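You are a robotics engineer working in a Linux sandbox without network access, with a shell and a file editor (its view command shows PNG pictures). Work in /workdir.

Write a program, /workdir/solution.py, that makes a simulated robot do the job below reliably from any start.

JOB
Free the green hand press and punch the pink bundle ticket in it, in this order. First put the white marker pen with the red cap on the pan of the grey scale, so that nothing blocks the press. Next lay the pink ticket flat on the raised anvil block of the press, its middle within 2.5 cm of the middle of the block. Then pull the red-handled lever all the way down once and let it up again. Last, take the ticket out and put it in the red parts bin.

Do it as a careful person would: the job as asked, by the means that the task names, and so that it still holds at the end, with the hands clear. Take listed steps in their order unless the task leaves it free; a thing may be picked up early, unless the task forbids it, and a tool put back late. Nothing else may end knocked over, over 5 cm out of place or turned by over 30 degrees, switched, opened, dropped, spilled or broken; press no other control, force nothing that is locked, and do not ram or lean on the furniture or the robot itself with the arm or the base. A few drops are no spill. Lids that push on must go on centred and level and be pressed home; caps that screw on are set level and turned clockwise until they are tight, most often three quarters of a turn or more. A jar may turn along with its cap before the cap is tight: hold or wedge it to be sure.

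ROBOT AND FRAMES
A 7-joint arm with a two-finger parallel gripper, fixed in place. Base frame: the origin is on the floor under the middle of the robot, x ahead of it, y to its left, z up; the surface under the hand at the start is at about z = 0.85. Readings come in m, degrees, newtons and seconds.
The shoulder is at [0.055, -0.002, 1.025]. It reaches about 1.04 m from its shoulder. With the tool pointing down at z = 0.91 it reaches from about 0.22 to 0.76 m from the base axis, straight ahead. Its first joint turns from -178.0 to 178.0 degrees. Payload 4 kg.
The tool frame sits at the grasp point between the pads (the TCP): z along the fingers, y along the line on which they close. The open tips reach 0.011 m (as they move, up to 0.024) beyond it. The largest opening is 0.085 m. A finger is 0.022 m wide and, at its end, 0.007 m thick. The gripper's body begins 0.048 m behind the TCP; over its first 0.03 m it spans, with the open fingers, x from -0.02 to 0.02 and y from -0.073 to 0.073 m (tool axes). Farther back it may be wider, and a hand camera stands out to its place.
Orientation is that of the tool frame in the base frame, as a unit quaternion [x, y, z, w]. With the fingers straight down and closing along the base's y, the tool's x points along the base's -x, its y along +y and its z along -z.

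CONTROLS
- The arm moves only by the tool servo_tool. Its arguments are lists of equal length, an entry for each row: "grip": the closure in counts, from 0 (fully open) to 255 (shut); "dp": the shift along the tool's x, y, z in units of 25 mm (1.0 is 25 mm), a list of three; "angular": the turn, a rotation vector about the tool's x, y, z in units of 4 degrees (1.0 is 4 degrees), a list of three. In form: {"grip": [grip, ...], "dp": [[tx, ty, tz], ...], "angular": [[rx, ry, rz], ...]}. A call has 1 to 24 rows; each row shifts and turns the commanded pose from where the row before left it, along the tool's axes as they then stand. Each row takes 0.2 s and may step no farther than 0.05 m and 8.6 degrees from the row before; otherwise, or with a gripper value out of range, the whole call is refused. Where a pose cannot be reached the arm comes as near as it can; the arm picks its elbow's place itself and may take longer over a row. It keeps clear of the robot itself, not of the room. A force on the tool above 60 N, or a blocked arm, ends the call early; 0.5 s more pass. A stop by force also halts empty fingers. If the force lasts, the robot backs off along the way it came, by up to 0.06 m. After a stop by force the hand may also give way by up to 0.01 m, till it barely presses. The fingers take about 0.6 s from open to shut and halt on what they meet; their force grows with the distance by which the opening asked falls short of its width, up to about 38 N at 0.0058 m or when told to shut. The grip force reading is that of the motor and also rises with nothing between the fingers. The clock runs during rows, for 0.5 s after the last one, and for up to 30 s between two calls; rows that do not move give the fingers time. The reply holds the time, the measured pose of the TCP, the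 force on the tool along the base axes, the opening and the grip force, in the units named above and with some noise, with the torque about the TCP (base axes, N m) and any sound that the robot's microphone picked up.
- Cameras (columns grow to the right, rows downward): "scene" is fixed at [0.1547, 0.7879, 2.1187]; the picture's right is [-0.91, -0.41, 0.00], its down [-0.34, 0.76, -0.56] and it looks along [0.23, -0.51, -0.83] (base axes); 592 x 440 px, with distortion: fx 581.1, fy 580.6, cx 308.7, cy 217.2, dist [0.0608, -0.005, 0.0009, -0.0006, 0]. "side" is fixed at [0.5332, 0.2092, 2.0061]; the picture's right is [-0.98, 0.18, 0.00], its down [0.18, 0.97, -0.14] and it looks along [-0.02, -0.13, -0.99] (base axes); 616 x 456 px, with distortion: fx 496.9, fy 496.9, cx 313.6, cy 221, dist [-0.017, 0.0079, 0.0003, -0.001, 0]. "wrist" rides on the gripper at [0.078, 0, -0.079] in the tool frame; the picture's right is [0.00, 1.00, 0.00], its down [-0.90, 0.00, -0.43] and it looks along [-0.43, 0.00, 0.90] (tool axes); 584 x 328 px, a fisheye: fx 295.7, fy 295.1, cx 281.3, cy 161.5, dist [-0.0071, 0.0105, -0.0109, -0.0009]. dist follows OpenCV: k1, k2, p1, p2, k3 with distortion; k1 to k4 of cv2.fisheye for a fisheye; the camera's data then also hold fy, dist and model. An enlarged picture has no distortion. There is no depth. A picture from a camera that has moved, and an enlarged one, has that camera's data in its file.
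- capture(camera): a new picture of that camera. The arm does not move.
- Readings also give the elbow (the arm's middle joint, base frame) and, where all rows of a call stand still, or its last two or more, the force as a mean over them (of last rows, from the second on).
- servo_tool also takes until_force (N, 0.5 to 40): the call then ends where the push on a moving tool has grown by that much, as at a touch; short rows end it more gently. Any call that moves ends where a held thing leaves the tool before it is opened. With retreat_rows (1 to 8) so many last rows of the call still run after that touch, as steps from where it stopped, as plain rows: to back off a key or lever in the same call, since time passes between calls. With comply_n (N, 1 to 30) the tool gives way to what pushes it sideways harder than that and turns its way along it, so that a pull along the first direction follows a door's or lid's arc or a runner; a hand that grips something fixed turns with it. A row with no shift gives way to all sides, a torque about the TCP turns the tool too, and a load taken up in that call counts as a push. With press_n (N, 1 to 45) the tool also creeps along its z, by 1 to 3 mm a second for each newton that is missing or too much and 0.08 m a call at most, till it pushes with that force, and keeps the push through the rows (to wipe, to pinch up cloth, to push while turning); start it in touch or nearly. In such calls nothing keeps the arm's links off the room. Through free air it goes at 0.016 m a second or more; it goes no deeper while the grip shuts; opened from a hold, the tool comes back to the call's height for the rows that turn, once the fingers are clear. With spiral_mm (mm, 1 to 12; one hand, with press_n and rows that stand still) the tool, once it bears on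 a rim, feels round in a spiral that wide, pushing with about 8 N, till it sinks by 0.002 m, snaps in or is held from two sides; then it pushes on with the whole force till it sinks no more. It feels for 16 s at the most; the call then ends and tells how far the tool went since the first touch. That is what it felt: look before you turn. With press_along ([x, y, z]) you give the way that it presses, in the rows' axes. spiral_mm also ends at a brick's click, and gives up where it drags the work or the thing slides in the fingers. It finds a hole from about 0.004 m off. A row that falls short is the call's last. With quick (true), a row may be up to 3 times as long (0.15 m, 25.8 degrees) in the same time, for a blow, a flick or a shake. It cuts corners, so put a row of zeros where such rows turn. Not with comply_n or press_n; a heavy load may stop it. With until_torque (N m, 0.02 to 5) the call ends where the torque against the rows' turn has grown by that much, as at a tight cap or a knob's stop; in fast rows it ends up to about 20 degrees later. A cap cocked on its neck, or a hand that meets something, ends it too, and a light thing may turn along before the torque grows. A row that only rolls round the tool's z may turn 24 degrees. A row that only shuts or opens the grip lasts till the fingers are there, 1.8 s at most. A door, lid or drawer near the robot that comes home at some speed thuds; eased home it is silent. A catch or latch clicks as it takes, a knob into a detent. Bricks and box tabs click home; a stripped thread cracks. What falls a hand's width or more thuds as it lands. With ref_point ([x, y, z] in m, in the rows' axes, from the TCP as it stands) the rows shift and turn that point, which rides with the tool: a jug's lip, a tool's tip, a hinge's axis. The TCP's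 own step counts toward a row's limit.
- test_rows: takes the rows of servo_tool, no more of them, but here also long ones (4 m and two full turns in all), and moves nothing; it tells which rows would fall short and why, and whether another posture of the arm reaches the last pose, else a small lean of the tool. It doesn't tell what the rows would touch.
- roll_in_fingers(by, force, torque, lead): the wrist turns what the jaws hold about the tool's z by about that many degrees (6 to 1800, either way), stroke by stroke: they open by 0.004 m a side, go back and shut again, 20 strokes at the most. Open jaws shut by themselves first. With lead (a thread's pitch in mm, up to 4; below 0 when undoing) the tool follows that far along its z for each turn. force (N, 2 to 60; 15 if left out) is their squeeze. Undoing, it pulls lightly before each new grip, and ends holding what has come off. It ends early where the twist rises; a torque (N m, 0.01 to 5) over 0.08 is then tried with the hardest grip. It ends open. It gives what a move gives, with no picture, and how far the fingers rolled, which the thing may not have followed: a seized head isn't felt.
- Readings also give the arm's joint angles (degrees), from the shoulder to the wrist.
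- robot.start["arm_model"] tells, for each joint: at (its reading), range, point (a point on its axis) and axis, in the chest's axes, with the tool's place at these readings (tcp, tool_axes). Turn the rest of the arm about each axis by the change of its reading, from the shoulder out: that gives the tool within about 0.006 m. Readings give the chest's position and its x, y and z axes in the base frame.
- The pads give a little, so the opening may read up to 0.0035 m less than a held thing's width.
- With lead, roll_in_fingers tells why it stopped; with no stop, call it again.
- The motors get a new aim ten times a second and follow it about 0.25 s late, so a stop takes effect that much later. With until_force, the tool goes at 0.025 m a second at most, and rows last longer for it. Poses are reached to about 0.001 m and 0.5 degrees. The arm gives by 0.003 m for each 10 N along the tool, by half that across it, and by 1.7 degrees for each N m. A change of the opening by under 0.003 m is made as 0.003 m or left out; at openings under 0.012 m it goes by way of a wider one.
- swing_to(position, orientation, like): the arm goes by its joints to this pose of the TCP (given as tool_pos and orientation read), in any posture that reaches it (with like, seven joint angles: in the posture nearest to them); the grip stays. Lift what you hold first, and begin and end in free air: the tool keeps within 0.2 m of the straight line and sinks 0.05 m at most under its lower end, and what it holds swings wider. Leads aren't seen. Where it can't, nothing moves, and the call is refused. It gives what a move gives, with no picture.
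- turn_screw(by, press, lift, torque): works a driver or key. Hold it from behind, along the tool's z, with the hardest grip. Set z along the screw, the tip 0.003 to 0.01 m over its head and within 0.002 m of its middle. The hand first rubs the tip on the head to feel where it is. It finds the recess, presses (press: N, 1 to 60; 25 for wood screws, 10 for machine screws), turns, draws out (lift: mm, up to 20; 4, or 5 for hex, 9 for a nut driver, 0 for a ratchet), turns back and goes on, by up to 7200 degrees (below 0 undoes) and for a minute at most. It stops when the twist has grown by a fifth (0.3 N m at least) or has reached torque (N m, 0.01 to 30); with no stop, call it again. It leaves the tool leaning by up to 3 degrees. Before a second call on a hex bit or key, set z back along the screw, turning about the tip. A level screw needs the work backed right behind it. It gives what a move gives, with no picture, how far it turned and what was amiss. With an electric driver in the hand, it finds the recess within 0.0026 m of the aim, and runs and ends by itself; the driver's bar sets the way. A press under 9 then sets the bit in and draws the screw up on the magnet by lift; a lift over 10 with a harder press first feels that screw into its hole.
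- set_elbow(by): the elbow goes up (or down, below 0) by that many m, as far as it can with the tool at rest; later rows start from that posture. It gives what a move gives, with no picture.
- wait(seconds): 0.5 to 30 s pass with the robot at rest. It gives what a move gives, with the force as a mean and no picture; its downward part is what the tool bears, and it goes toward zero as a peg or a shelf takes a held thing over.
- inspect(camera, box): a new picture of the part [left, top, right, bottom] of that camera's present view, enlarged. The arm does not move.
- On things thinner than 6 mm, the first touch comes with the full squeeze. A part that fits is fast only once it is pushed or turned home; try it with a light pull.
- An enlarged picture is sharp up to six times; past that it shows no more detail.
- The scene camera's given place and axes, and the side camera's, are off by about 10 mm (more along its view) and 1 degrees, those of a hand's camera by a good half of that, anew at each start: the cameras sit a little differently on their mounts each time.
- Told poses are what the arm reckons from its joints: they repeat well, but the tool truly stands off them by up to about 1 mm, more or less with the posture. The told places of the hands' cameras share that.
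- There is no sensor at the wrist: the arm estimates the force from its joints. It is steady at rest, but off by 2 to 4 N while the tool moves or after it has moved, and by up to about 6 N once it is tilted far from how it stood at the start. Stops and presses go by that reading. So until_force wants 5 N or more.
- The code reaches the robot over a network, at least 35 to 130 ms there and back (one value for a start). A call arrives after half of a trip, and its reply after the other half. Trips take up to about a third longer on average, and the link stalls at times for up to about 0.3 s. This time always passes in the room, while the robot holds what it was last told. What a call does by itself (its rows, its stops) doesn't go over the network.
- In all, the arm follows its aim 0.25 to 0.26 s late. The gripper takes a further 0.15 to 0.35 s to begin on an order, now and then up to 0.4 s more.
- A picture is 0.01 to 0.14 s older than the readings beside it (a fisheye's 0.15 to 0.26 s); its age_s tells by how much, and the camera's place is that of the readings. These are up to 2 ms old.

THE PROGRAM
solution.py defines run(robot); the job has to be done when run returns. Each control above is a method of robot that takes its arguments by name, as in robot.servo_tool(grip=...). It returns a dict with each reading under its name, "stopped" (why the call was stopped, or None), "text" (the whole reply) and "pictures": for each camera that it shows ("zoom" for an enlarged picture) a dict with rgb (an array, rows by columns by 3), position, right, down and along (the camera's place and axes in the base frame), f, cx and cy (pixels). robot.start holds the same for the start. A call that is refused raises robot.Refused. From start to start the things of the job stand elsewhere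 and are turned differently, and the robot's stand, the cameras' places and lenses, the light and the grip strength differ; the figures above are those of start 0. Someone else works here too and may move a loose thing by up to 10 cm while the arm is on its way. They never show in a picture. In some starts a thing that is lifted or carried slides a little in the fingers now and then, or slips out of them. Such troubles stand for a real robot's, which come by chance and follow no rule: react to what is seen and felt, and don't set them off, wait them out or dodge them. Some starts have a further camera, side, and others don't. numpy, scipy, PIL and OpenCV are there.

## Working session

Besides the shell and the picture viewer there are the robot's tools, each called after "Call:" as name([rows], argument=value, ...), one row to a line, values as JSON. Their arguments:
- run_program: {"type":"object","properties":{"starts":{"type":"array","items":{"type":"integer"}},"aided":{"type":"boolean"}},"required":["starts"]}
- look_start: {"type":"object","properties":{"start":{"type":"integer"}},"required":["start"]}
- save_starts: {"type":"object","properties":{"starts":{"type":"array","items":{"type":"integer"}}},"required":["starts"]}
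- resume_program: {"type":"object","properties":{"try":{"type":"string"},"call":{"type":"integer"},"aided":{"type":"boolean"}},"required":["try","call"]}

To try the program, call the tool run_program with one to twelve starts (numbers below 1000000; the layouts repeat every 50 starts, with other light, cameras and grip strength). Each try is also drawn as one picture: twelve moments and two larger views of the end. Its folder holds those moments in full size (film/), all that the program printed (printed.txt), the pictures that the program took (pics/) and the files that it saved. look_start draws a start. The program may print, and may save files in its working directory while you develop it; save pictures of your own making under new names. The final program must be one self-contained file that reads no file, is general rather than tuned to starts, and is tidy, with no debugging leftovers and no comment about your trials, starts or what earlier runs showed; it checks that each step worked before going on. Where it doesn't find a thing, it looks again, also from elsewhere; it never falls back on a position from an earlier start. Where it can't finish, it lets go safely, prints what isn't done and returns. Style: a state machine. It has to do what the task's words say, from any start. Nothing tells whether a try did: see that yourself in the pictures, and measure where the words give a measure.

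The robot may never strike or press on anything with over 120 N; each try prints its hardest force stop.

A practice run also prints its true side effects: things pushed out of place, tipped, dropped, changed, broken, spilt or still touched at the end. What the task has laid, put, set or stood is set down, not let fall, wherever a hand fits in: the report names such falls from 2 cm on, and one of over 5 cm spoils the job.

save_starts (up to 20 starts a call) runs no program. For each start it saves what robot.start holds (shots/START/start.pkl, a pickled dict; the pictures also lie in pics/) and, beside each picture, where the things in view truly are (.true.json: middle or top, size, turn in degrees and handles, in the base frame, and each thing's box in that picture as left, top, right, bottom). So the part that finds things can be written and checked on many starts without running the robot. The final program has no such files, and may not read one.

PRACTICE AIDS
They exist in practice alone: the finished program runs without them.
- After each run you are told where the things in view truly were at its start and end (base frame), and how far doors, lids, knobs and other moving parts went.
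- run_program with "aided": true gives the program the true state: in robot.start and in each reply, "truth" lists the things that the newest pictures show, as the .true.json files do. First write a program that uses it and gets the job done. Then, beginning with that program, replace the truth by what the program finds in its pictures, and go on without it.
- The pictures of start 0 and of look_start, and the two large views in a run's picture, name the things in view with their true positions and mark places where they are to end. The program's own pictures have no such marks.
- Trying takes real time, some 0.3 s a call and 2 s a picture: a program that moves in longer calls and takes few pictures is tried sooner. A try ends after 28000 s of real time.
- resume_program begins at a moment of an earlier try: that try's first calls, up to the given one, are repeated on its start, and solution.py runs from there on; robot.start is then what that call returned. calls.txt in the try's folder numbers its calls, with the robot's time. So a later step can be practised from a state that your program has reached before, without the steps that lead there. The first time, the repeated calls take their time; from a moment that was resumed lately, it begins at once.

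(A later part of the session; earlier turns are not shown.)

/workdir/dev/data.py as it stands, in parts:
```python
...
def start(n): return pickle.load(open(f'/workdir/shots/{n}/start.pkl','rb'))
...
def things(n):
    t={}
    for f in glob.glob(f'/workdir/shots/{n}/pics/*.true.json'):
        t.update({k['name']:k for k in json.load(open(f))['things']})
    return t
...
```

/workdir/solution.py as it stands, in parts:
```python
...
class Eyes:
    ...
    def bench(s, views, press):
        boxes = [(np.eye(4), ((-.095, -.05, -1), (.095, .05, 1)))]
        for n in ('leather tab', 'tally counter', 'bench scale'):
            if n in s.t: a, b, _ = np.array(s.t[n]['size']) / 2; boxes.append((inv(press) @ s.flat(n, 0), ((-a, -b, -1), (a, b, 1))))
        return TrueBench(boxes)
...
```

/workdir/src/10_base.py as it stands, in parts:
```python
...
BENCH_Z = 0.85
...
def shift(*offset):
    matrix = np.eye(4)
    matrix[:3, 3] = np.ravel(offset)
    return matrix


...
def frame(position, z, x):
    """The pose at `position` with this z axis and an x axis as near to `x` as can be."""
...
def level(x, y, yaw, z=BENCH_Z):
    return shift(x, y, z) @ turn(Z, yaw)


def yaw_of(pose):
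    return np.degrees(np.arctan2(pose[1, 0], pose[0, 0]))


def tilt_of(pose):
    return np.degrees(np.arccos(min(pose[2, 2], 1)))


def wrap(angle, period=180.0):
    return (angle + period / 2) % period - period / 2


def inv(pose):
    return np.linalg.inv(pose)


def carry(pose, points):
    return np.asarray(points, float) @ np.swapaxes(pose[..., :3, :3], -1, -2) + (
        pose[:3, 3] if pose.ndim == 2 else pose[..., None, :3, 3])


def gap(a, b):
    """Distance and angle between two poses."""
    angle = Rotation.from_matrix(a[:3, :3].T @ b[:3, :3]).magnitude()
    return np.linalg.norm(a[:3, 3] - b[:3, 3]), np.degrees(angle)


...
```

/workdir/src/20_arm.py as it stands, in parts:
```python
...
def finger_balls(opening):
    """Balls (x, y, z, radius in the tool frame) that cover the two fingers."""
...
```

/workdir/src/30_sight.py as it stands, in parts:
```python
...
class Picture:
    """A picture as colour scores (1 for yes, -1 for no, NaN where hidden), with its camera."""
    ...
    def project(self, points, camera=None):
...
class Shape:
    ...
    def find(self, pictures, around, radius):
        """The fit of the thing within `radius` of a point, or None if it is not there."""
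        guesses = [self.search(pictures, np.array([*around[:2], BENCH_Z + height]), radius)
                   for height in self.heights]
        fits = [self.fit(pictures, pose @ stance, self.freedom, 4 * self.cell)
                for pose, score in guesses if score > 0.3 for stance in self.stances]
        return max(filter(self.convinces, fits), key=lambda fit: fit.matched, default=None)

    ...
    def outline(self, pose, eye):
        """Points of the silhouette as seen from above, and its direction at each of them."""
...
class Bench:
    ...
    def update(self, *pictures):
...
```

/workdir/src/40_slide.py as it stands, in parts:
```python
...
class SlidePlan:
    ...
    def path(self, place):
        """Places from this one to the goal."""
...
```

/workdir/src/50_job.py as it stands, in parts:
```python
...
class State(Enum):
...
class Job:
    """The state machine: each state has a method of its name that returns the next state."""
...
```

```bash
cd /workdir && sed -n 228,290p src/50_job.py; cat dev/vis.py dev/data.py; cat dev/old_truth.py | head -80; ls runs; ls runs/012_start1 runs/012_start1/pics | head -40
```

```text
            if len(views) == 1:
                fit = PRESS.find(views, self.press[:3, 3], 0.1)
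                if fit is None:
                    raise Trouble("the hand's camera does not see the press")
                self.press = fit.pose @ turn(Z, 180 * (fit.pose[:3, 0] @ self.press[:3, 0] < 0))
        self.press = self.eyes.calibrate(views, self.press)
        self.bench = Bench(self.press, views)
        pen = PEN.find(views, self.press[:3, 3], 0.15)
        scale = SCALE.find(views[-1:], carry(self.press, (-0.15, -0.3, 0)), 0.3)
        self.scale = scale.pose if scale and scale.shown > 0.6 else self.locate(SCALE, None)[0]
        self.bin, picture = self.locate(BIN, self.bin)
        self.bench.update(picture)
        self.pen = pen and pen.pose
        return State.PICK_PEN if pen else State.FIND_PEN

    # ------------------------------------------------------------ states: the pen

    def find_pen(self):
        """Checks that the pen lies on the pan; if not, measures it from two sides."""
        self.arm.grip(FULL_OPENING)
        self.pen, picture = self.locate(PEN, self.pen)
        scale = SCALE.find([picture], self.scale[:3, 3], 0.15)
        self.scale = scale.pose if scale and scale.shown > 0.5 else self.scale
        self.pen_placed = self.on_pan(self.pen)
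        if self.pen_placed:
            return State.DONE if self.binned else State.FIND_TICKET
        fit = PEN.find([picture, self.view(PEN, self.pen[:3, 3], True)], self.pen[:3, 3], 0.05)
        if fit is None:
            raise Trouble("the pictures of the pen do not agree")
        self.pen = fit.pose
        return State.PICK_PEN

    def pick_pen(self):
        """Takes the pen by its free end and draws it out, or by its middle where it lies loose."""
        pen, opening = self.pen, 0.045
        wedged = pen[2, 3] > BENCH_Z + ANVIL_TOP
        if wedged and pen[:3, 0] @ self.press[:3, 0] > 0:
            pen = pen @ turn(Z, 180)
        routines, holds, preferences = [], [], []
        for roll, pitch, flip in product(range(-40, 41, 10), (0, 10, 20, 30), (0, 180)):
            grasp = (shift(0.04 * wedged * X) @ turn(Y, pitch) @ shift((0.015 if wedged else 0.018) * Z)
                     @ turn(X, 180) @ turn(Z, flip))
            tool = pen @ turn(X, roll) @ grasp
            drawn = shift(0.09 * wedged * pen[:3, 0]) @ tool
            routines.append([tool @ shift(-0.08 * Z), tool, drawn, shift(0.07 * Z) @ drawn])
            holds.append(inv(grasp))
            preferences.append(-(abs(roll) / 100 + pitch / 40) * (1 if wedged else 10))
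        self.arm.grip(opening)
        index = self.begin(routines, self.room(0), hand_balls(opening), preferences, 0.008)
        hover, tool, drawn, lifted = routines[index]
        fit = PEN.fit([self.eyes.take()], self.pen, (0.01, 0.01, 0, 0, 0, 3), 0.01)
        if fit.matched < 0.3 or gap(fit.pose, self.pen)[0] > 0.007:
            return State.FIND_PEN
        self.way_out = [hover]
        self.arm.move(tool @ shift(-0.02 * Z), step=0.02)
        self.arm.touch(tool, 8)
        self.close_on(PEN, holds[index], PEN_BALLS, (0.012, 0.022))
        self.way_out = [drawn, lifted]
        self.back_out()
        self.check_hold()
        return State.PLACE_PEN

    def place_pen(self):
import sys,time; sys.path.insert(0,'/workdir/dev')
from data import *
from collections import namedtuple, Counter
from itertools import product
from scipy.spatial import ConvexHull
for f in ('10_base','20_arm','30_sight'): exec(open(f'/workdir/src/{f}.py').read())
np.set_printoptions(precision=1,suppress=True,linewidth=200)
def cam_of(d): return frame(d['position'],d['along'],d['right'])
def true_press(n):
    k=things(n)['snap press anvil']; return level(*k['top'][:2],k['yaw']+90)
def mount_of(n):
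    s=start(n); tool=shift(s['tool_pos']); tool[:3,:3]=Rotation.from_quat(s['orientation']).as_matrix(); return inv(tool)@cam_of(s['pictures']['wrist'])
def wrist(k,mount,corr=np.eye(4),bal=(0,0)):
    c=cam_of(k['pic']); tool=c@inv(mount); b=finger_balls(min(k['w'],0.085))
    p=Picture(k['pic'],c@corr,bal,np.column_stack([carry(tool,b[:,:3]),b[:,3]])); p.rgb=k['pic']['rgb']; return p
def draw(p,shape,pose,cam=None,zoom=3,im=None,col=(0,255,255),crop=True):
    cam=p.camera if cam is None else cam
    im=cv2.resize(p.rgb[...,::-1],None,fx=zoom,fy=zoom,interpolation=cv2.INTER_CUBIC) if im is None else im
    pts,_=shape.outline(pose,cam[:3,3]); px=(p.project(carry(pose,pts),cam)+0.5)*zoom-0.5
    for q in px: cv2.circle(im,(int(round(q[0])),int(round(q[1]))),1,col,-1)
    if not crop: return im
    c=px.mean(0); return cv2.getRectSubPix(im,crop if crop is not True else (600,600),(float(c[0]),float(c[1])))
def err(pose,true,period=360):
    d=inv(true)@pose; return np.r_[d[:3,3]*1000,wrap(yaw_of(d),period)]
def tile(ims,n,path='/workdir/dev/m1.png',sc=1):
    H=max(i.shape[0] for i in ims);W=max(i.shape[1] for i in ims); o=np.zeros((H*((len(ims)+n-1)//n),W*n,3),np.uint8)
    for k,i in enumerate(ims): o[k//n*H:k//n*H+i.shape[0],k%n*W:k%n*W+i.shape[1]]=i
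    cv2.imwrite(path,o if sc==1 else cv2.resize(o,None,fx=sc,fy=sc,interpolation=cv2.INTER_AREA))
FLAT=(0.03,0.03,0,0,0,10); CAM=(0.004,0.004,0.008,0.45,0.45,0.45)
import pickle, glob, json, re, cv2, numpy as np
def start(n): return pickle.load(open(f'/workdir/shots/{n}/start.pkl','rb'))
def pic(path):
    d=json.load(open(path[:-4]+'.json')); d['rgb']=cv2.imread(path)[:,:,::-1].copy(); d['path']=path; return d
def things(n):
    t={}
    for f in glob.glob(f'/workdir/shots/{n}/pics/*.true.json'):
        t.update({k['name']:k for k in json.load(open(f))['things']})
    return t
def old_run(folder):
    """wrist pictures with opening, state and truth (press frame) parsed from the log"""
    files=sorted(glob.glob(folder+'/pics/*wrist.png'))[1:]; out=[]; state=None
    for line in open(folder+'/log.txt'):
        if line.startswith('STATE'): state=line.split()[1]
        if line.startswith('  TRUE wrist'):
            w=float(re.search(r' w (\S+)',line)[1]); t={}
            for name,p,yaw,tilt in re.findall(r'(pen|ticket|bin|scale|tab) \[([^\]]*)\] (-?\d+)/(\w+)',line):
                t[name]=(np.array(p.split(),float)/1000,float(yaw),float(tilt))
            out.append(dict(pic=pic(files[len(out)]),w=w,state=state,t=t))
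    return out
from collections import Counter
from enum import Enum, auto
from itertools import product
import pickle
np.set_printoptions(precision=1, suppress=True, linewidth=200)
PEN_ENDS = np.array([(-PEN_HALF, 0, 0), (PEN_HALF, 0, 0)])
PEN_BALLS = np.array([(x, 0, 0, PEN_RADIUS) for x in np.linspace(-0.06, 0.06, 7)])
TICKET_BALLS = np.array([(x, y, 0, 0.001) for x in np.linspace(-1, 1, 3) * TICKET_HALF[0] for y in np.linspace(-1, 1, 5) * TICKET_HALF[1]])
import sys
LOG = None if 'mock' in sys.argv[0] or sys.argv[0].startswith('/tmp') else open('log.txt', 'w')
def log(*a): print(*[round(float(x), 4) if isinstance(x, (float, np.floating)) else x for x in a], file=LOG, flush=True)
class TrueBench:
    left = 0.12; front = -0.335
    def __init__(s, boxes): s.room = Room(boxes)
    def distance(s, x, y):
        return s.room.clearance(np.stack([x, y, x * 0], -1)[..., None, :], 0)
    def inside(s, p): return np.minimum(s.left - p[..., 1], p[..., 0] + 0.335)
class Eyes:
    def __init__(s, robot, arm):
        s.arm = arm; s.robot = robot; s.t = {}; s.n = 0; s.shots = []; s.note(robot.start)
        p = robot.start['pictures']['wrist']; tool = shift(robot.start['tool_pos']); tool[:3, :3] = Rotation.from_quat(robot.start['orientation']).as_matrix()
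        s.mount = inv(tool) @ frame(p['position'], p['along'], p['right'])
    def note(s, r):
        t = r['truth']; t = t['things'] if isinstance(t, dict) else t
        s.t.update({k['name']: k for k in t}); r = s.r = {**s.arm.reading, **r}
        s.shots.append({k: v for k, v in r.items()}); s.shots[-1]['known'] = dict(s.t); s.shots[-1]['why'] = sys._getframe(2).f_code.co_name + '/' + sys._getframe(3).f_code.co_name
        if not hasattr(s.robot, 'mock'): pickle.dump(s.shots[-1], open('shots.pkl', 'ab'))
    def wrist(s):
        s.note(s.robot.capture(camera='wrist')); s.show('wrist')
    def debug(s, why):
        s.note(s.robot.capture(camera='scene')); s.show(why)
    def show(s, why):
        P = inv(s.rough_press()); tool = shift(s.r['tool_pos']); tool[:3, :3] = Rotation.from_quat(s.r['orientation']).as_matrix(); out = []
        t = s.r['truth']; t = t['things'] if isinstance(t, dict) else t
        for k in t:
            if k['name'] in ('marker pen', 'bundle ticket', 'packed bin', 'bench scale', 'leather tab'):
                c = np.array(k['centre']); h = carry(inv(tool), c)
                out.append('%s %s %.0f/%s' % (k['name'].split()[1], np.round(carry(P, c) * 1000).astype(int), k['yaw'] + yaw_of(P), k.get('tilt')) + (' hand %s' % (h * 1000) if np.linalg.norm(h) < 0.08 and s.r['grip_width'] < 0.02 else ''))
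            if k['name'] == 'snap press lever' and k['now'] > -54: out.append('lever %s' % k['now'])
        log('  TRUE', why, 't', s.r['t'], 'w', s.r['grip_width'], 'q', np.round(s.r['joint angles']).astype(int), ' | '.join(out))
    def flat(s, n, dyaw, z=BENCH_Z): k = s.t[n]; return level(*k.get('centre', k.get('top'))[:2], k['yaw'] + dyaw, z)
    def rough_press(s): return s.flat('snap press anvil', 90)
    def rough_bin(s):
        if 'packed bin' not in s.t: return None
        return s.flat('packed bin', 90)
    def rough_scale(s):
        if 'bench scale' not in s.t: return s.rough_press() @ shift(-0.165, -0.36, 0)
        return s.flat('bench scale', 90)
    def rough_ticket(s): return s.flat('bundle ticket', 90, s.t['bundle ticket']['centre'][2])
    def rough_pen(s): return s.pen(None)
    def calibrate(s, views, press): return press
    def bench(s, views, press):
        boxes = [(np.eye(4), ((-.095, -.05, -1), (.095, .05, 1)))]
        for n in ('leather tab', 'tally counter', 'bench scale'):
            if n in s.t: a, b, _ = np.array(s.t[n]['size']) / 2; boxes.append((inv(press) @ s.flat(n, 0), ((-a, -b, -1), (a, b, 1))))
        return TrueBench(boxes)
    def pen(s, views, guess=None):
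        k = s.t['marker pen']; p = level(*k['centre'][:2], k['yaw'], k['centre'][2]) @ turn(Y, k['tilt'])
        return p @ turn(Z, 180) if guess is not None and p[:3, 0] @ guess[:3, 0] < 0 else p
    def scale(s, v, g): return s.rough_scale()
    def bin(s, v, g): return s.rough_bin()
    def ticket(s, v, g): return s.rough_ticket()
003_start0
004_start0
005_start0
006_start0
007_start0
008_start0
009_start0
010_start4
011_start16
011_start4
012_start1
012_start11
012_start16
012_start18
012_start2
012_start23
012_start26
012_start28
012_start3
012_start7
runs/012_start1:
calls.txt
film
film.png
log.txt
pics
printed.txt
solution.py

runs/012_start1/pics:
000_scene.json
000_scene.png
000_side.json
000_side.png
000_wrist.json
000_wrist.png
005_wrist.json
005_wrist.png
015_wrist.json
015_wrist.png
018_wrist.json
018_wrist.png
025_wrist.json
025_wrist.png
031_scene.json
031_scene.png
034_wrist.json
034_wrist.png
039_wrist.json
039_wrist.png
046_wrist.json
046_wrist.png
055_wrist.json
055_wrist.png
058_wrist.json
058_wrist.png
067_wrist.json
067_wrist.png
077_wrist.json
077_wrist.png
```

```bash
cd /workdir && cat > dev/hook.py <<'EOF'


# ======== dev hook
import sys as _sys, time as _time, traceback as _tb
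np.set_printoptions(precision=1, suppress=True, linewidth=200)
_LOG = open('log.txt', 'w')
_S = dict(job=None, truth={}, n=0, t=0, depth=0, lastpic='')
def _log(*a):
    print(*[round(float(x), 3) if isinstance(x, (float, np.floating)) else x for x in a], file=_LOG, flush=True)
class _Robot:
    def __init__(s, robot):
        s._r = robot; s.start = robot.start; s.Refused = robot.Refused; s._note(robot.start)
    def _note(s, r):
        t = r.get('truth')
        if t:
            t = t['things'] if isinstance(t, dict) else t
            _S['truth'].update({k['name']: k for k in t})
        _S['t'] = r.get('t', _S['t'])
    def __getattr__(s, name):
        f = getattr(s._r, name)
        def call(**k):
            _S['n'] += 1
            try: r = f(**k)
            except s.Refused as e:
                _log('   REFUSED', _S['n'], name, str(e)[:200]); raise
            s._note(r)
            if name == 'capture':
                j = _S['job']; out = []
                t = r.get('truth') or []
                t = t['things'] if isinstance(t, dict) else t
                for q in t:
                    if q['name'] in ('marker pen', 'bundle ticket') and j.press is not None:
                        c = np.array(q['centre']); h = carry(inv(j.arm.pose), c)
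                        out.append('%s %s %.0f/%s' % (q['name'].split()[1], np.round(carry(inv(j.press), c) * 1000).astype(int), q['yaw'] - yaw_of(j.press), q.get('tilt')) + (' hand %s' % (h * 1000) if np.linalg.norm(h) < 0.08 and j.arm.width < 0.02 else ''))
                _log('  pic', _S['n'], k['camera'], 't', _S['t'], ' | '.join(out))
            if r.get('stopped') and not (k.get('until_force') and 'push' in r['stopped']): _log('   stop', _S['n'], r['stopped'][:150])
            for w in ('thud', 'click', 'crack'):
                if w in r.get('text', '') and name != 'capture': _log('   sound', _S['n'], [l for l in r['text'].split('\n') if w in l][0][:120])
            return r
        return call
def _true(name):
    T = _S['truth']
    def flat(n, d, z=None):
        k = T[n]; return level(*k.get('centre', k.get('top'))[:2], k['yaw'] + d, BENCH_Z if z is None else k['centre'][2])
    try:
        return dict(press=lambda: flat('snap press anvil', 90), scale=lambda: flat('bench scale', 90), bin=lambda: flat('packed bin', -90), ticket=lambda: flat('bundle ticket', 90, 1), pen=lambda: flat('marker pen', 0, 1))[name]()
    except KeyError: return None
def _err(name, pose):
    t = _true(name); j = _S['job']; s = ''
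    if j is not None and j.press is not None:
        l = inv(j.press) @ pose; s = 'at %s yaw %.0f tilt %.0f' % (np.round(l[:3, 3] * 1000).astype(int), yaw_of(l), tilt_of(l))
    if t is not None:
        d = inv(t) @ pose; s += ' ERR %s' % np.r_[d[:3, 3] * 1000, wrap(yaw_of(d))]
    return s
def _wrap(cls, name, after):
    f = getattr(cls, name)
    def g(self, *a, **k):
        t0 = _time.process_time(); _S['depth'] += cls is Shape
        try: r = f(self, *a, **k)
        finally: _S['depth'] -= cls is Shape
        after(self, r, a, _time.process_time() - t0); return r
    setattr(cls, name, g)
def _fit(s, r, a, dt):
    if not _S['depth']: _log('   fit', s.name, 'shown', r.shown, 'matched', r.matched, _err(s.name, r.pose))
_wrap(Shape, 'fit', _fit)
_wrap(Shape, 'find', lambda s, r, a, dt: _log('   find', s.name, *(('shown', r.shown, 'matched', r.matched, _err(s.name, r.pose)) if r else ('NONE',)), 'cpu %.1f' % dt))
_wrap(Arm, 'touch', lambda s, r, a, dt: _log('   touch', _S['n'], r, 'left %.1f' % (1000 * gap(s.pose, a[0])[0]), 'F', s.force))
_wrap(Job, 'close_on', lambda s, r, a, dt: _log('   closed', _S['n'], s.arm.width))
_wrap(Job, 'drag', lambda s, r, a, dt: _log('   drag', _S['n'], a[0] * (1000, 1000, 1), '->', a[1] * (1000, 1000, 1)))
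_wrap(Job, 'begin', lambda s, r, a, dt: _log('   begin', _S['n'], r, 'of', len(a[0]), 'q', np.round(s.arm.joints).astype(int), 'cpu %.1f' % dt))
_wrap(Bench, '__init__', lambda s, r, a, dt: _log('   bench left', s.left, 'front', s.front))
_wrap(Eyes, 'calibrate', lambda s, r, a, dt: _log('   correction', s.correction[:3, 3] * 1000, Rotation.from_matrix(s.correction[:3, :3]).as_rotvec(degrees=True)))
_wrap(SlidePlan, '__init__', lambda s, r, a, dt: (_log('   plan cpu %.1f' % dt), cv2.imwrite('map%d.png' % _S['n'], np.uint8(np.clip(128 + 2000 * s.bench.free, 0, 255) * (s.bench.free > 0))[::-1, ::-1])))
def _state(name):
    f = getattr(Job, name)
    def g(self):
        _S['job'] = self; _log('STATE', name, 'call', _S['n'], 't', _S['t'])
        try: return f(self)
        except (Trouble, self.arm.robot.Refused) as e:
            _log('TROUBLE', name, e); raise
        except Exception:
            _log('CRASH', _tb.format_exc()); raise
    setattr(Job, name, g)
for _s in State:
    if _s is not State.DONE: _state(_s.name.lower())
def run(robot):
    job = Job(_Robot(robot)); job.run()
    _log('END t', _S['t'], 'calls', _S['n'], 'cpu %.0f' % _time.process_time(), job.pen_placed, job.punched, job.binned)
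EOF
cat > dev/bt.sh <<'EOF'
#!/bin/bash
# bt.sh [clean] : build solution.py (with the logging hook unless "clean")
cd /workdir
cat src/10_base.py src/20_arm.py src/30_sight.py src/40_slide.py src/50_job.py > solution.py
[ "$1" = clean ] || cat dev/hook.py >> solution.py
cd /tmp && python3 -c "
import runpy; runpy.run_path('/workdir/solution.py'); print('built')"
EOF
chmod +x dev/bt.sh; dev/bt.sh; python3 -m pyflakes solution.py 2>&1 | head; tail -c 300 src/20_arm.py | cat -A | tail -4; head -3 src/30_sight.py | cat -A; tail -3 src/10_base.py | cat -A
```

```text
built
python3.13: No module named pyflakes
        if self.reading["stopped"]:$
            raise Trouble("a swing was stopped: " + self.reading["stopped"])$
$
$
# ---------------------------------------------------------------- pictures$
$
def ramp(value, no, yes):$
    return shift(LEVER_PIVOT) @ turn(Y, LEVER_REST - pulled - 180)$
$
$
```

```bash
cd /workdir && cat > dev/vis.py <<'EOF'
import sys,time; sys.path.insert(0,'/workdir/dev')
from data import *
for f in ('10_base','20_arm','30_sight','40_slide','50_job'): exec(open(f'/workdir/src/{f}.py').read())
np.set_printoptions(precision=1,suppress=True,linewidth=200)
def cam_of(d): return frame(d['position'],d['along'],d['right'])
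def true_press(n):
    k=things(n)['snap press anvil']; return level(*k['top'][:2],k['yaw']+90)
def mount_of(n):
    s=start(n); tool=shift(s['tool_pos']); tool[:3,:3]=Rotation.from_quat(s['orientation']).as_matrix(); return inv(tool)@cam_of(s['pictures']['wrist'])
def fixed(d,casts=None):
    p=Picture(d,cam_of(d),[] if casts is None else casts); p.rgb=d['rgb']; return p
def wrist(d,mount,w=0.085,corr=np.eye(4),casts=None):
    c=cam_of(d); tool=c@inv(mount); b=finger_balls(min(w,0.085))
    p=Picture(d,c@corr,[] if casts is None else casts,np.column_stack([carry(tool,b[:,:3]),b[:,3]])); p.rgb=d['rgb']; return p
def draw(p,shape,pose,cam=None,zoom=3,im=None,col=(0,255,255),crop=True):
    cam=p.camera if cam is None else cam
    im=cv2.resize(p.rgb[...,::-1],None,fx=zoom,fy=zoom,interpolation=cv2.INTER_CUBIC) if im is None else im
    pts,_=shape.outline(pose,cam[:3,3]); px=(p.project(carry(pose,pts),cam)+0.5)*zoom-0.5
    for q in px: cv2.circle(im,(int(round(q[0])),int(round(q[1]))),1,col,-1)
    if not crop: return im
    c=px.mean(0); return cv2.getRectSubPix(im,crop if crop is not True else (600,600),(float(c[0]),float(c[1])))
def err(pose,true,period=360):
    d=inv(true)@pose; return np.r_[d[:3,3]*1000,wrap(yaw_of(d),period)]
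def tile(ims,n,path='/workdir/dev/m1.png',sc=1):
    H=max(i.shape[0] for i in ims);W=max(i.shape[1] for i in ims); o=np.zeros((H*((len(ims)+n-1)//n),W*n,3),np.uint8)
    for k,i in enumerate(ims): o[k//n*H:k//n*H+i.shape[0],k%n*W:k%n*W+i.shape[1]]=i
    cv2.imwrite(path,o if sc==1 else cv2.resize(o,None,fx=sc,fy=sc,interpolation=cv2.INTER_AREA))
EOF
cat > /tmp/s1.py <<'EOF'
exec(open('/workdir/dev/vis.py').read())
for n in range(int(sys.argv[1]),40,2):
    s=start(n); T=things(n); P=true_press(n); out=[]
    for name in sorted(set(s['pictures'])-{'wrist'}):
        p=fixed(s['pictures'][name]); t0=time.time()
        f=PRESS.find([p],(0.25,0),0.85)
        o=name+' press '+('NONE' if f is None else '%s %.2f/%.2f'%(np.round(err(f.pose,P)[[0,1,3]]),f.shown,f.matched))
        k=T.get('packed bin'); f=BIN.find([p],P[:3,3],0.75)
        o+=' bin '+('NONE' if f is None else '%s %.2f'%(np.round(err(f.pose,level(*k['centre'][:2],k['yaw']-90))[[0,1,3]]),f.matched))
        k=T['bundle ticket']; f=TICKET.find([p],carry(P,(-0.05,-0.3,0)),0.55)
        o+=' tk '+('NONE' if f is None else '%s %.2f'%(np.round(err(f.pose,level(*k['centre'][:2],k['yaw']+90),180)[[0,1,3]]),f.matched))
        if name=='scene' or 'NONE' in o: out.append(o)
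    print(n,' || '.join(out),'%.1f'%(time.time()-t0),flush=True)
EOF
export OMP_NUM_THREADS=1; python3 /tmp/s1.py 0 > /tmp/a0 2>&1 & python3 /tmp/s1.py 1 > /tmp/a1 2>&1; wait; cat /tmp/a0 /tmp/a1 | sort -n | cut -c1-230
```

```text
0 scene press [-13.  -4.  -0.] 1.00/0.91 bin [-15.  -6.  -0.] 0.93 tk [12.  2. -1.] 1.00 1.5
1 scene press [ 1. 21.  2.] 1.00/0.82 bin [ 8. 19.  2.] 0.82 tk [ -0. -12.   1.] 1.00 1.7
2 scene press [-1.  0.  1.] 1.00/0.84 bin [   6.   -2. -179.] 0.79 tk [4. 3. 1.] 0.93 1.7
3 scene press [ 9. -7.  1.] 1.00/0.87 bin [-12. -19.   1.] 0.97 tk [-9. 12.  1.] 1.00 1.4
4 scene press [29. -6.  0.] 1.00/0.94 bin [ 31. -11.  -1.] 0.94 tk [-30.   8.   0.] 1.00 1.5
5 scene press [ 14. -16.   1.] 1.00/0.79 bin [ 32. -33.   0.] 0.94 tk [-11.  18.   0.] 1.00 1.6
6 scene press [ 10. -15.   1.] 1.00/0.82 bin [-13. -19.   1.] 0.98 tk [-12.  20.   0.] 0.99 1.9
7 scene press [-7.  9.  0.] 1.00/0.85 bin [  -4.   10. -178.] 0.63 tk [ 5. -9.  1.] 0.92 2.1
8 scene press [23. -2. -1.] 1.00/0.97 bin [21. -9. -2.] 0.94 tk [-21.  -2.  -0.] 0.99 1.5
9 scene press [ 2. -2.  0.] 1.00/0.90 bin [ 6. -9. -0.] 0.96 tk [-0.  5. -0.] 1.00 1.4
10 scene press [ 4.  6. -1.] 1.00/0.97 bin [ -5.  10. 178.] 0.78 tk [-8. -9. -1.] 0.99 2.4
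11 scene press [-10.   4.  -1.] 0.90/0.90 bin [ -4. -16.   2.] 0.79 tk [ 9. -2. -0.] 1.00 1.5
12 scene press [-22.  10. 179.] 1.00/0.87 bin [-33.   2.  -2.] 0.96 tk [ 29. -12.  -1.] 1.00 1.4
13 scene press [-10.  13.  -1.] 1.00/0.78 bin [-16.  11.  -1.] 0.73 tk [ 11. -20.  -1.] 0.97 1.5
14 scene press [  -2.   13. -178.] 1.00/0.94 bin [ 9. 16.  1.] 0.90 tk [-1. -6.  1.] 1.00 1.5
15 scene press [-30.   3.   0.] 1.00/0.84 bin [-13. -24.   1.] 0.82 tk [29. -7.  0.] 0.87 1.5
16 scene press [ -0. -17.  -0.] 1.00/0.87 bin [-26.  -6.   1.] 1.00 tk [-1. 15. -1.] 1.00 1.5
17 scene press [  8. -23.   1.] 1.00/0.88 bin [ 13. -32.   1.] 0.94 tk [-5. 29. -1.] 0.95 1.5
18 scene press [ 28. -16.   0.] 1.00/0.79 bin [ 30. -39. 178.] 0.92 tk [-20.  10.  -0.] 0.89 1.5
19 scene press [ -9. -11.  -0.] 1.00/0.86 bin [-26.  12.   0.] 0.96 tk [12. 14. -1.] 0.72 1.5
20 scene press [  3. -29.   0.] 0.96/0.83 bin [ 10. -39.   1.] 0.90 tk [-6. 36. -0.] 0.96 1.4
21 scene press [-12.   7.   1.] 1.00/0.69 bin [-13.  32.   1.] 0.70 tk [10. -1. -0.] 1.00 1.4
22 scene press [-3.  4.  0.] 1.00/0.91 bin [-16.  -4.   0.] 0.88 tk [ 0. -1.  0.] 1.00 1.5
23 scene press [19.  2. -1.] 1.00/0.94 bin [13. 18. -0.] 0.91 tk [-11.  -5.  -1.] 1.00 1.5
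24 scene press [ 2. -6. -0.] 1.00/0.94 bin [ 1. -9. -1.] 0.93 tk [-5.  6. -0.] 1.00 1.5
25 scene press [13. 12. -1.] 1.00/0.81 bin [15.  5.  0.] 0.76 tk [ -9. -13.  -0.] 0.96 1.5
26 scene press [ -1. -13.   0.] 1.00/0.95 bin [  4. -26.   0.] 0.96 tk [ 3. 10. -0.] 0.99 1.5
27 scene press [-10.  17.  -1.] 1.00/0.85 bin [-12.  18.  -1.] 0.71 tk [ 12. -27.  -0.] 0.96 1.4
28 scene press [-2. 11.  1.] 1.00/0.80 bin [-1.  7.  1.] 0.88 tk [ 3. -7.  1.] 0.94 1.8
29 scene press [-5. -5.  0.] 1.00/0.87 bin [ -7. -18.   0.] 0.99 tk [13. 12. -0.] 0.90 1.5
30 scene press [  9. -14.   1.] 1.00/0.87 bin [  11.  -27. -179.] 0.75 tk [-6. 19.  0.] 1.00 1.5
31 scene press [-10.  11.   1.] 1.00/0.93 bin [-4. -1.  0.] 0.97 tk [ 14. -10.   0.] 1.00 1.5
32 scene press [ -8. -12.  -0.] 1.00/0.95 bin [-12. -14.  -1.] 0.93 tk [ 7. 11. -1.] 1.00 1.6
33 scene press [-3. 13.  0.] 1.00/0.76 bin [-4. 12.  0.] 0.94 tk [  7. -10.  -0.] 1.00 1.4
34 scene press [ -14.    4. -180.] 1.00/0.90 bin [-14. -21.  -0.] 0.80 tk [ 6. -2.  0.] 1.00 1.5
35 scene press [20. -7. -0.] 1.00/0.80 bin [ 17. -13.  -0.] 0.84 tk [-15.   4.  -0.] 0.95 1.7
36 scene press [ 12. -21. 179.] 1.00/0.86 bin [  7. -27.  -2.] 0.96 tk [-10.  18.  -1.] 1.00 1.7
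37 scene press [ 5. -9.  1.] 1.00/0.80 bin [10. 10.  1.] 0.90 tk [-5. 12.  0.] 1.00 1.5
38 scene press [-9. 13. -0.] 1.00/0.88 bin [12.  4. -0.] 0.69 tk [  9. -15.   0.] 0.90 1.6
39 scene press [-19.  10.   0.] 1.00/0.85 bin [-13.   9.   0.] 0.78 tk [ 24. -13.   1.] 0.96 1.6
```

Call:
run_program(starts=[0,1], aided=true)

```text
start 0: the program ran to its end; ended at 439 s after 259 calls; force stops 0; side effects: none; picture: runs/013_start0/film.png
truly, at the start (base frame, m): marker pen middle [0.573, 0.329, 0.907], turned 1.0 degrees; bench scale pan top [0.444, -0.03, 0.868], turned -90.0 degrees; bundle ticket middle [0.318, 0.396, 0.851], turned 90.0 degrees; snap press anvil top [0.591, 0.33, 0.89], turned -90.0 degrees; snap press lever middle [0.582, 0.33, 1.046], turned to -55.0 degrees (shut -55.0, open 0.0); packed bin middle [0.663, -0.08, 0.912], turned 90.0 degrees; bench scale tare button middle [0.34, -0.085, 0.869], slid to -0.0 (shut 0.0, open 0.002); bench scale middle [0.426, -0.03, 0.859], turned -90.0 degrees; leather tab middle [0.426, 0.17, 0.852], turned -90.0 degrees; zero key middle [0.612, 0.106, 0.897], slid to -0.0 (shut 0.0, open 0.005); poly bag middle [0.399, -0.29, 0.85], its own corners [[0.326, -0.24, 0.85], [0.326, -0.34, 0.851], [0.466, -0.34, 0.85], [0.466, -0.24, 0.85]], 100% lying open; count key middle [0.612, 0.149, 0.897], slid to -0.0 (shut 0.0, open 0.005); tally counter middle [0.606, 0.13, 0.871], turned -90.0 degrees; sealer arm middle [0.606, -0.336, 0.985], turned to -16.0 degrees (shut -16.0, open 0.0)
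truly, at the end (base frame, m): marker pen middle [0.442, -0.029, 0.877], turned -45.0 degrees; bench scale pan top [0.444, -0.03, 0.868], turned -90.0 degrees; bundle ticket middle [0.665, -0.105, 0.855], turned -178.0 degrees; snap press anvil top [0.591, 0.33, 0.89], turned -90.0 degrees; snap press lever middle [0.582, 0.33, 1.046], turned to -55.0 degrees (shut -55.0, open 0.0); packed bin middle [0.663, -0.08, 0.913], turned 90.0 degrees; bench scale middle [0.426, -0.03, 0.859], turned -90.0 degrees; bench scale tare button middle [0.34, -0.085, 0.869], slid to -0.0 (shut 0.0, open 0.002); zero key middle [0.612, 0.106, 0.897], slid to -0.0 (shut 0.0, open 0.005); leather tab middle [0.426, 0.17, 0.852], turned -90.0 degrees; count key middle [0.612, 0.149, 0.897], slid to -0.0 (shut 0.0, open 0.005); tally counter middle [0.606, 0.13, 0.871], turned -90.0 degrees; poly bag middle [0.399, -0.29, 0.85], its own corners [[0.326, -0.24, 0.85], [0.326, -0.34, 0.851], [0.466, -0.34, 0.85], [0.466, -0.24, 0.85]], 100% lying open; sealer arm middle [0.606, -0.336, 0.985], turned to -16.0 degrees (shut -16.0, open 0.0)
truly, parts that move: snap press lever turns from -55 (shut) to 0 (open) degrees: -55 at the start, -55 to 0 on the way, -55 at the end; bench scale tare button slides from 0 (shut) to 2 (open) mm: -0 at the start, -0 to -0 on the way, -0 at the end; zero key slides from 0 (shut) to 5 (open) mm: -0 at the start, -0 to -0 on the way, -0 at the end; count key slides from 0 (shut) to 5 (open) mm: -0 at the start, -0 to -0 on the way, -0 at the end; sealer arm turns from -16 (shut) to 0 (open) degrees: -16 at the start, -16 to -16 on the way, -16 at the end; second left drawer unit drawer slides from 0 (shut) to 475 (open) mm: 0 at the start, 0 to 0 on the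 way, 0 at the end
PINCH_TICKET: the ticket is no longer in the fingers

start 1: the program ran to its end; ended at 247 s after 131 calls; force stops 0; side effects: none; picture: runs/013_start1/film.png
truly, at the start (base frame, m): marker pen middle [0.523, 0.379, 0.907], turned 1.0 degrees; bench scale pan top [0.394, 0.02, 0.868], turned -90.0 degrees; bundle ticket middle [0.299, 0.308, 0.851], turned 90.0 degrees; snap press anvil top [0.541, 0.38, 0.89], turned -90.0 degrees; snap press lever middle [0.532, 0.38, 1.046], turned to -55.0 degrees (shut -55.0, open 0.0); packed bin middle [0.613, -0.03, 0.912], turned 90.0 degrees; bench scale middle [0.376, 0.02, 0.859], turned -90.0 degrees; bench scale tare button middle [0.29, -0.035, 0.869], slid to -0.0 (shut 0.0, open 0.002); zero key middle [0.562, 0.156, 0.897], slid to -0.0 (shut 0.0, open 0.005); sealer arm middle [0.556, -0.286, 0.985], turned to -16.0 degrees (shut -16.0, open 0.0); poly bag middle [0.349, -0.24, 0.85], its own corners [[0.276, -0.19, 0.85], [0.276, -0.29, 0.851], [0.416, -0.29, 0.85], [0.416, -0.19, 0.85]], 100% lying open; leather tab middle [0.376, 0.22, 0.852], turned -90.0 degrees; count key middle [0.562, 0.199, 0.897], slid to -0.0 (shut 0.0, open 0.005); tally counter middle [0.556, 0.18, 0.871], turned -90.0 degrees; bag sealer middle [0.556, -0.32, 0.9], turned -90.0 degrees
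truly, at the end (base frame, m): marker pen middle [0.392, 0.02, 0.877], turned -45.0 degrees; bench scale pan top [0.394, 0.02, 0.868], turned -90.0 degrees; bundle ticket middle [0.614, -0.057, 0.855], turned -177.0 degrees; snap press anvil top [0.541, 0.38, 0.89], turned -90.0 degrees; snap press lever middle [0.532, 0.38, 1.046], turned to -55.0 degrees (shut -55.0, open 0.0); packed bin middle [0.613, -0.03, 0.913], turned 90.0 degrees; bench scale middle [0.376, 0.02, 0.859], turned -90.0 degrees; bench scale tare button middle [0.29, -0.035, 0.869], slid to -0.0 (shut 0.0, open 0.002); zero key middle [0.562, 0.156, 0.897], slid to -0.0 (shut 0.0, open 0.005); leather tab middle [0.376, 0.22, 0.852], turned -90.0 degrees; count key middle [0.562, 0.199, 0.897], slid to -0.0 (shut 0.0, open 0.005); tally counter middle [0.556, 0.18, 0.871], turned -90.0 degrees; poly bag middle [0.349, -0.24, 0.85], its own corners [[0.276, -0.19, 0.85], [0.276, -0.29, 0.851], [0.416, -0.29, 0.85], [0.416, -0.19, 0.85]], 100% lying open; sealer arm middle [0.556, -0.286, 0.985], turned to -16.0 degrees (shut -16.0, open 0.0)
truly, parts that move: snap press lever turns from -55 (shut) to 0 (open) degrees: -55 at the start, -55 to 0 on the way, -55 at the end; bench scale tare button slides from 0 (shut) to 2 (open) mm: -0 at the start, -0 to -0 on the way, -0 at the end; zero key slides from 0 (shut) to 5 (open) mm: -0 at the start, -0 to -0 on the way, -0 at the end; sealer arm turns from -16 (shut) to 0 (open) degrees: -16 at the start, -16 to -16 on the way, -16 at the end; count key slides from 0 (shut) to 5 (open) mm: -0 at the start, -0 to -0 on the way, -0 at the end
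```

```bash
cd /workdir && cut -c1-200 runs/013_start1/log.txt
```

```text
STATE find_press call 0 t 0.0
  pic 2 scene t 1.0 
   find press shown 1.0 matched 0.823  ERR [ 0.9 20.5  0.   1.7] cpu 0.5
   find bin shown 1.0 matched 0.842 at [  67 -413    0] yaw 0 tilt 0 ERR [ 7.5 19.4  0.   2.1] cpu 0.4
STATE survey call 2 t 1.0
   begin 5 11 of 18 q [ 69  45  11  38  10 107 139] cpu 0.2
  pic 6 wrist t 7.9 pen [-20 -21  57] -1/13 | ticket [-245  -85    1] 88/0
   find press shown 0.884 matched 0.8 at [  2 -27   0] yaw -2 tilt 0 ERR [ 3.2 -6.   0.  -0.4] cpu 0.1
   begin 13 17 of 18 q [ 22  16   1  84  -8  69 -94] cpu 1.0
  pic 14 wrist t 27.9 pen [-21   5  57] 1/13 | ticket [-245  -68    1] 90/0
   begin 16 7 of 18 q [  69  -12   -2  127   45   56 -128] cpu 0.2
  pic 17 wrist t 32.4 pen [-21   5  57] 1/13 | ticket [-245  -68    1] 90/0
   fit press shown 0.919 matched 0.757 at [-3  6  0] yaw 1 tilt 0 ERR [-0.2  0.3  0.   0.2]
   correction [ 6.  -1.1 -2.5] [-0.1  0.  -0.4]
   bench left 0.121 front -0.335
   find pen shown 1.0 matched 0.644 at [-18   1  56] yaw -179 tilt 13 ERR [-0.3  2.  -1.4  0.3] cpu 1.2
   find scale shown 0.9 matched 1.0 at [-165 -363    0] yaw 0 tilt 0 ERR [ 0.8 -3.2  0.   0.4] cpu 0.3
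   begin 19 3 of 104 q [ 16  19   4  67  20  80 -58] cpu 0.3
  pic 20 wrist t 39.6 pen [-18  -1  57] 1/13 | ticket [-242  -71    1] 90/0
   find bin shown 0.93 matched 0.858 at [  70 -413    0] yaw 0 tilt 0 ERR [-0.8 -2.6  0.   0.3] cpu 0.1
STATE pick_pen call 20 t 39.6
   begin 26 20 of 72 q [ 20  23 -19  92  -5  48 141] cpu 0.5
  pic 27 wrist t 56.0 pen [-18  -1  57] 1/13 | ticket [-242  -71    1] 90/0
   fit pen shown 1.0 matched 0.694 at [-17   1  56] yaw -179 tilt 13 ERR [ 1.1  2.1 -1.4 -0.2]
   touch 29 False left 0.4 F [-0.5  0.5 -0.6]
   closed 30 0.017
STATE place_pen call 33 t 64.6
   begin 35 1 of 4 q [ 23   0  -5 124  24  53  93] cpu 0.5
  pic 36 wrist t 69.4 pen [-148 -364  120] -45/21 hand [-38.9  -0.8  26.3] | ticket [-242  -71    1] 90/0
   fit scale shown 0.669 matched 1.0 at [-166 -359    0] yaw 0 tilt 0 ERR [0.  0.7 0.  0.3]
   stop 38 stopped in row 10: the force on the tool changed by as much as was asked; the commanded pose now lies on the row's line, as far along as the tool got
   touch 38 True left 15.6 F [-0.1  0.2  1.6]
  pic 41 wrist t 77.4 pen [-150 -360   27] -45/18 | ticket [-242  -71    1] 90/0
   find pen shown 1.0 matched 0.819 at [-146 -361   20] yaw 135 tilt 1 ERR [ 3.5  2.2 -6.8 -0.1] cpu 0.8
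STATE find_ticket call 41 t 77.4
  pic 43 scene t 80.2 pen [-150 -360   27] -45/18 | ticket [-242  -71    1] 90/0
   find ticket shown 1.0 matched 1.0 at [-242  -60    0] yaw 1 tilt 1 ERR [ -0.1 -11.8  -1.4   0.9] cpu 0.6
   begin 44 7 of 104 q [ 24  15  -7  90 -23  83 109] cpu 0.3
  pic 45 wrist t 84.3 pen [-150 -360   27] -45/18 | ticket [-242  -71    1] 90/0
   find ticket shown 1.0 matched 1.0 at [-241  -71    2] yaw 0 tilt 2 ERR [-0.7 -0.8  1.1  0.3] cpu 0.2
   fit ticket shown 1.0 matched 1.0 at [-241  -70    1] yaw 0 tilt 0 ERR [-0.7 -1.   0.   0.4]
STATE slide_ticket call 45 t 84.3
   plan cpu 0.4
   begin 46 0 of 2 q [ 49  19  -4 108   1  53 127] cpu 0.2
  pic 47 wrist t 87.5 pen [-150 -360   27] -45/18 | ticket [-242  -71    1] 90/0
   fit ticket shown 0.971 matched 1.0 at [-242  -71    1] yaw 0 tilt 0 ERR [-0.1 -0.6  0.   0.4]
   stop 50 stopped in row 7: the force on the tool changed by as much as was asked; the commanded pose now lies on the row's line, as far along as the tool got
   touch 50 True left 5.7 F [-0.9  0.9  1.7]
   drag 54 [-241.9  -70.8    0.2] -> [-220.    56.5    0. ]
  pic 55 wrist t 100.1 pen [-150 -360   27] -45/18 | ticket [-169   83    1] 74/0
   fit ticket shown 0.596 matched 1.0 at [-168   86    1] yaw 165 tilt 0 ERR [ 0.5 -2.2  0.   0.7]
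   stop 58 stopped in row 7: the force on the tool changed by as much as was asked; the commanded pose now lies on the row's line, as far along as the tool got
   touch 58 True left 10.3 F [-0.7  0.7  1.5]
   drag 62 [-168.4   85.5  -15.5] -> [-175.   101.5    0. ]
  pic 63 wrist t 109.8 pen [-150 -360   27] -45/18 | ticket [-173  100    1] 93/0
   fit ticket shown 0.933 matched 0.907 at [-174  102    1] yaw 3 tilt 0 ERR [ 0.9 -1.3  0.   0.1]
STATE pinch_ticket call 63 t 109.8
   begin 67 1 of 6 q [100  54  -3  86  76  85 129] cpu 0.4
   closed 70 0.003
STATE lay_ticket call 72 t 127.9
   begin 73 0 of 1 q [ 89  50   2 107  86  74 114] cpu 0.1
STATE find_ticket call 79 t 140.4
   begin 82 11 of 27 q [ 55  38 -14  61  32  89 143] cpu 0.2
  pic 83 wrist t 146.4 pen [-150 -360   27] -45/18 | ticket [-24  11  41] 89/0
   find ticket shown 1.0 matched 0.971 at [-23  11  38] yaw -0 tilt 1 ERR [-0.6 -0.  -2.7  0.8] cpu 0.2
   fit ticket shown 1.0 matched 0.981 at [-25  11  41] yaw -0 tilt 0 ERR [1.7 0.2 0.  1.1]
STATE pull_lever call 83 t 146.4
   begin 89 0 of 2 q [-11  33 -12 105 -84  87 -21] cpu 0.4
   sound 93 heard: thud
STATE find_ticket call 98 t 180.0
   begin 103 10 of 27 q [ 46  14   0  97   4  45 100] cpu 0.4
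  pic 104 wrist t 191.0 pen [-150 -360   27] -45/18 | ticket [-24  11  41] 89/0
   find ticket shown 1.0 matched 0.962 at [-22  12  40] yaw -0 tilt 1 ERR [-1.5 -0.9 -1.5  0.7] cpu 0.2
   fit ticket shown 1.0 matched 0.962 at [-24  12  41] yaw -0 tilt 0 ERR [-0.2 -0.8  0.   1. ]
STATE pinch_ticket call 104 t 191.0
   begin 108 2 of 6 q [ 81  44  -4 101  88  77 126] cpu 0.4
   closed 111 0.003
STATE bin_ticket call 114 t 211.1
   begin 118 7 of 216 q [ 18  20   3  67  22  81 -13] cpu 0.9
  pic 119 wrist t 221.9 pen [-150 -360   27] -45/18 | ticket [ 116 -354  300] -171/110 hand [61.2 -2.3 27.7]
   fit bin shown 0.747 matched 0.865 at [  71 -413    0] yaw 0 tilt 0 ERR [ 0.2 -2.9  0.   0.5]
   stop 123 stopped in row 18: the force on the tool changed by as much as was asked; the commanded pose now lies on the row's line, as far along as the tool got
   touch 123 True left 23.4 F [ 0.5  0.  -1. ]
STATE find_ticket call 125 t 239.1
   begin 127 4 of 104 q [-3 10  2 79 -3 66  6] cpu 0.3
  pic 128 wrist t 243.1 pen [-150 -360   27] -45/18 | ticket [  72 -438    5] -177/180
   find ticket shown 1.0 matched 1.0 at [  73 -439    5] yaw 93 tilt 3 ERR [ 1.3  1.4 -0.1  0. ] cpu 0.2
STATE find_pen call 128 t 243.1
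   begin 130 4 of 104 q [  6 -20  -1 117   3  58  -8] cpu 0.3
  pic 131 wrist t 247.2 pen [-150 -360   27] -45/18 | ticket [  72 -438    5] -177/180
   find pen shown 1.0 matched 0.958 at [-149 -360   23] yaw 135 tilt 5 ERR [ 0.4  0.7 -4.2  0.1] cpu 2.0
   find scale shown 1.0 matched 0.984 at [-165 -361    0] yaw 0 tilt 0 ERR [ 1.  -1.3  0.   0.5] cpu 0.2
END t 247.2 calls 131 cpu 16 True True True
```

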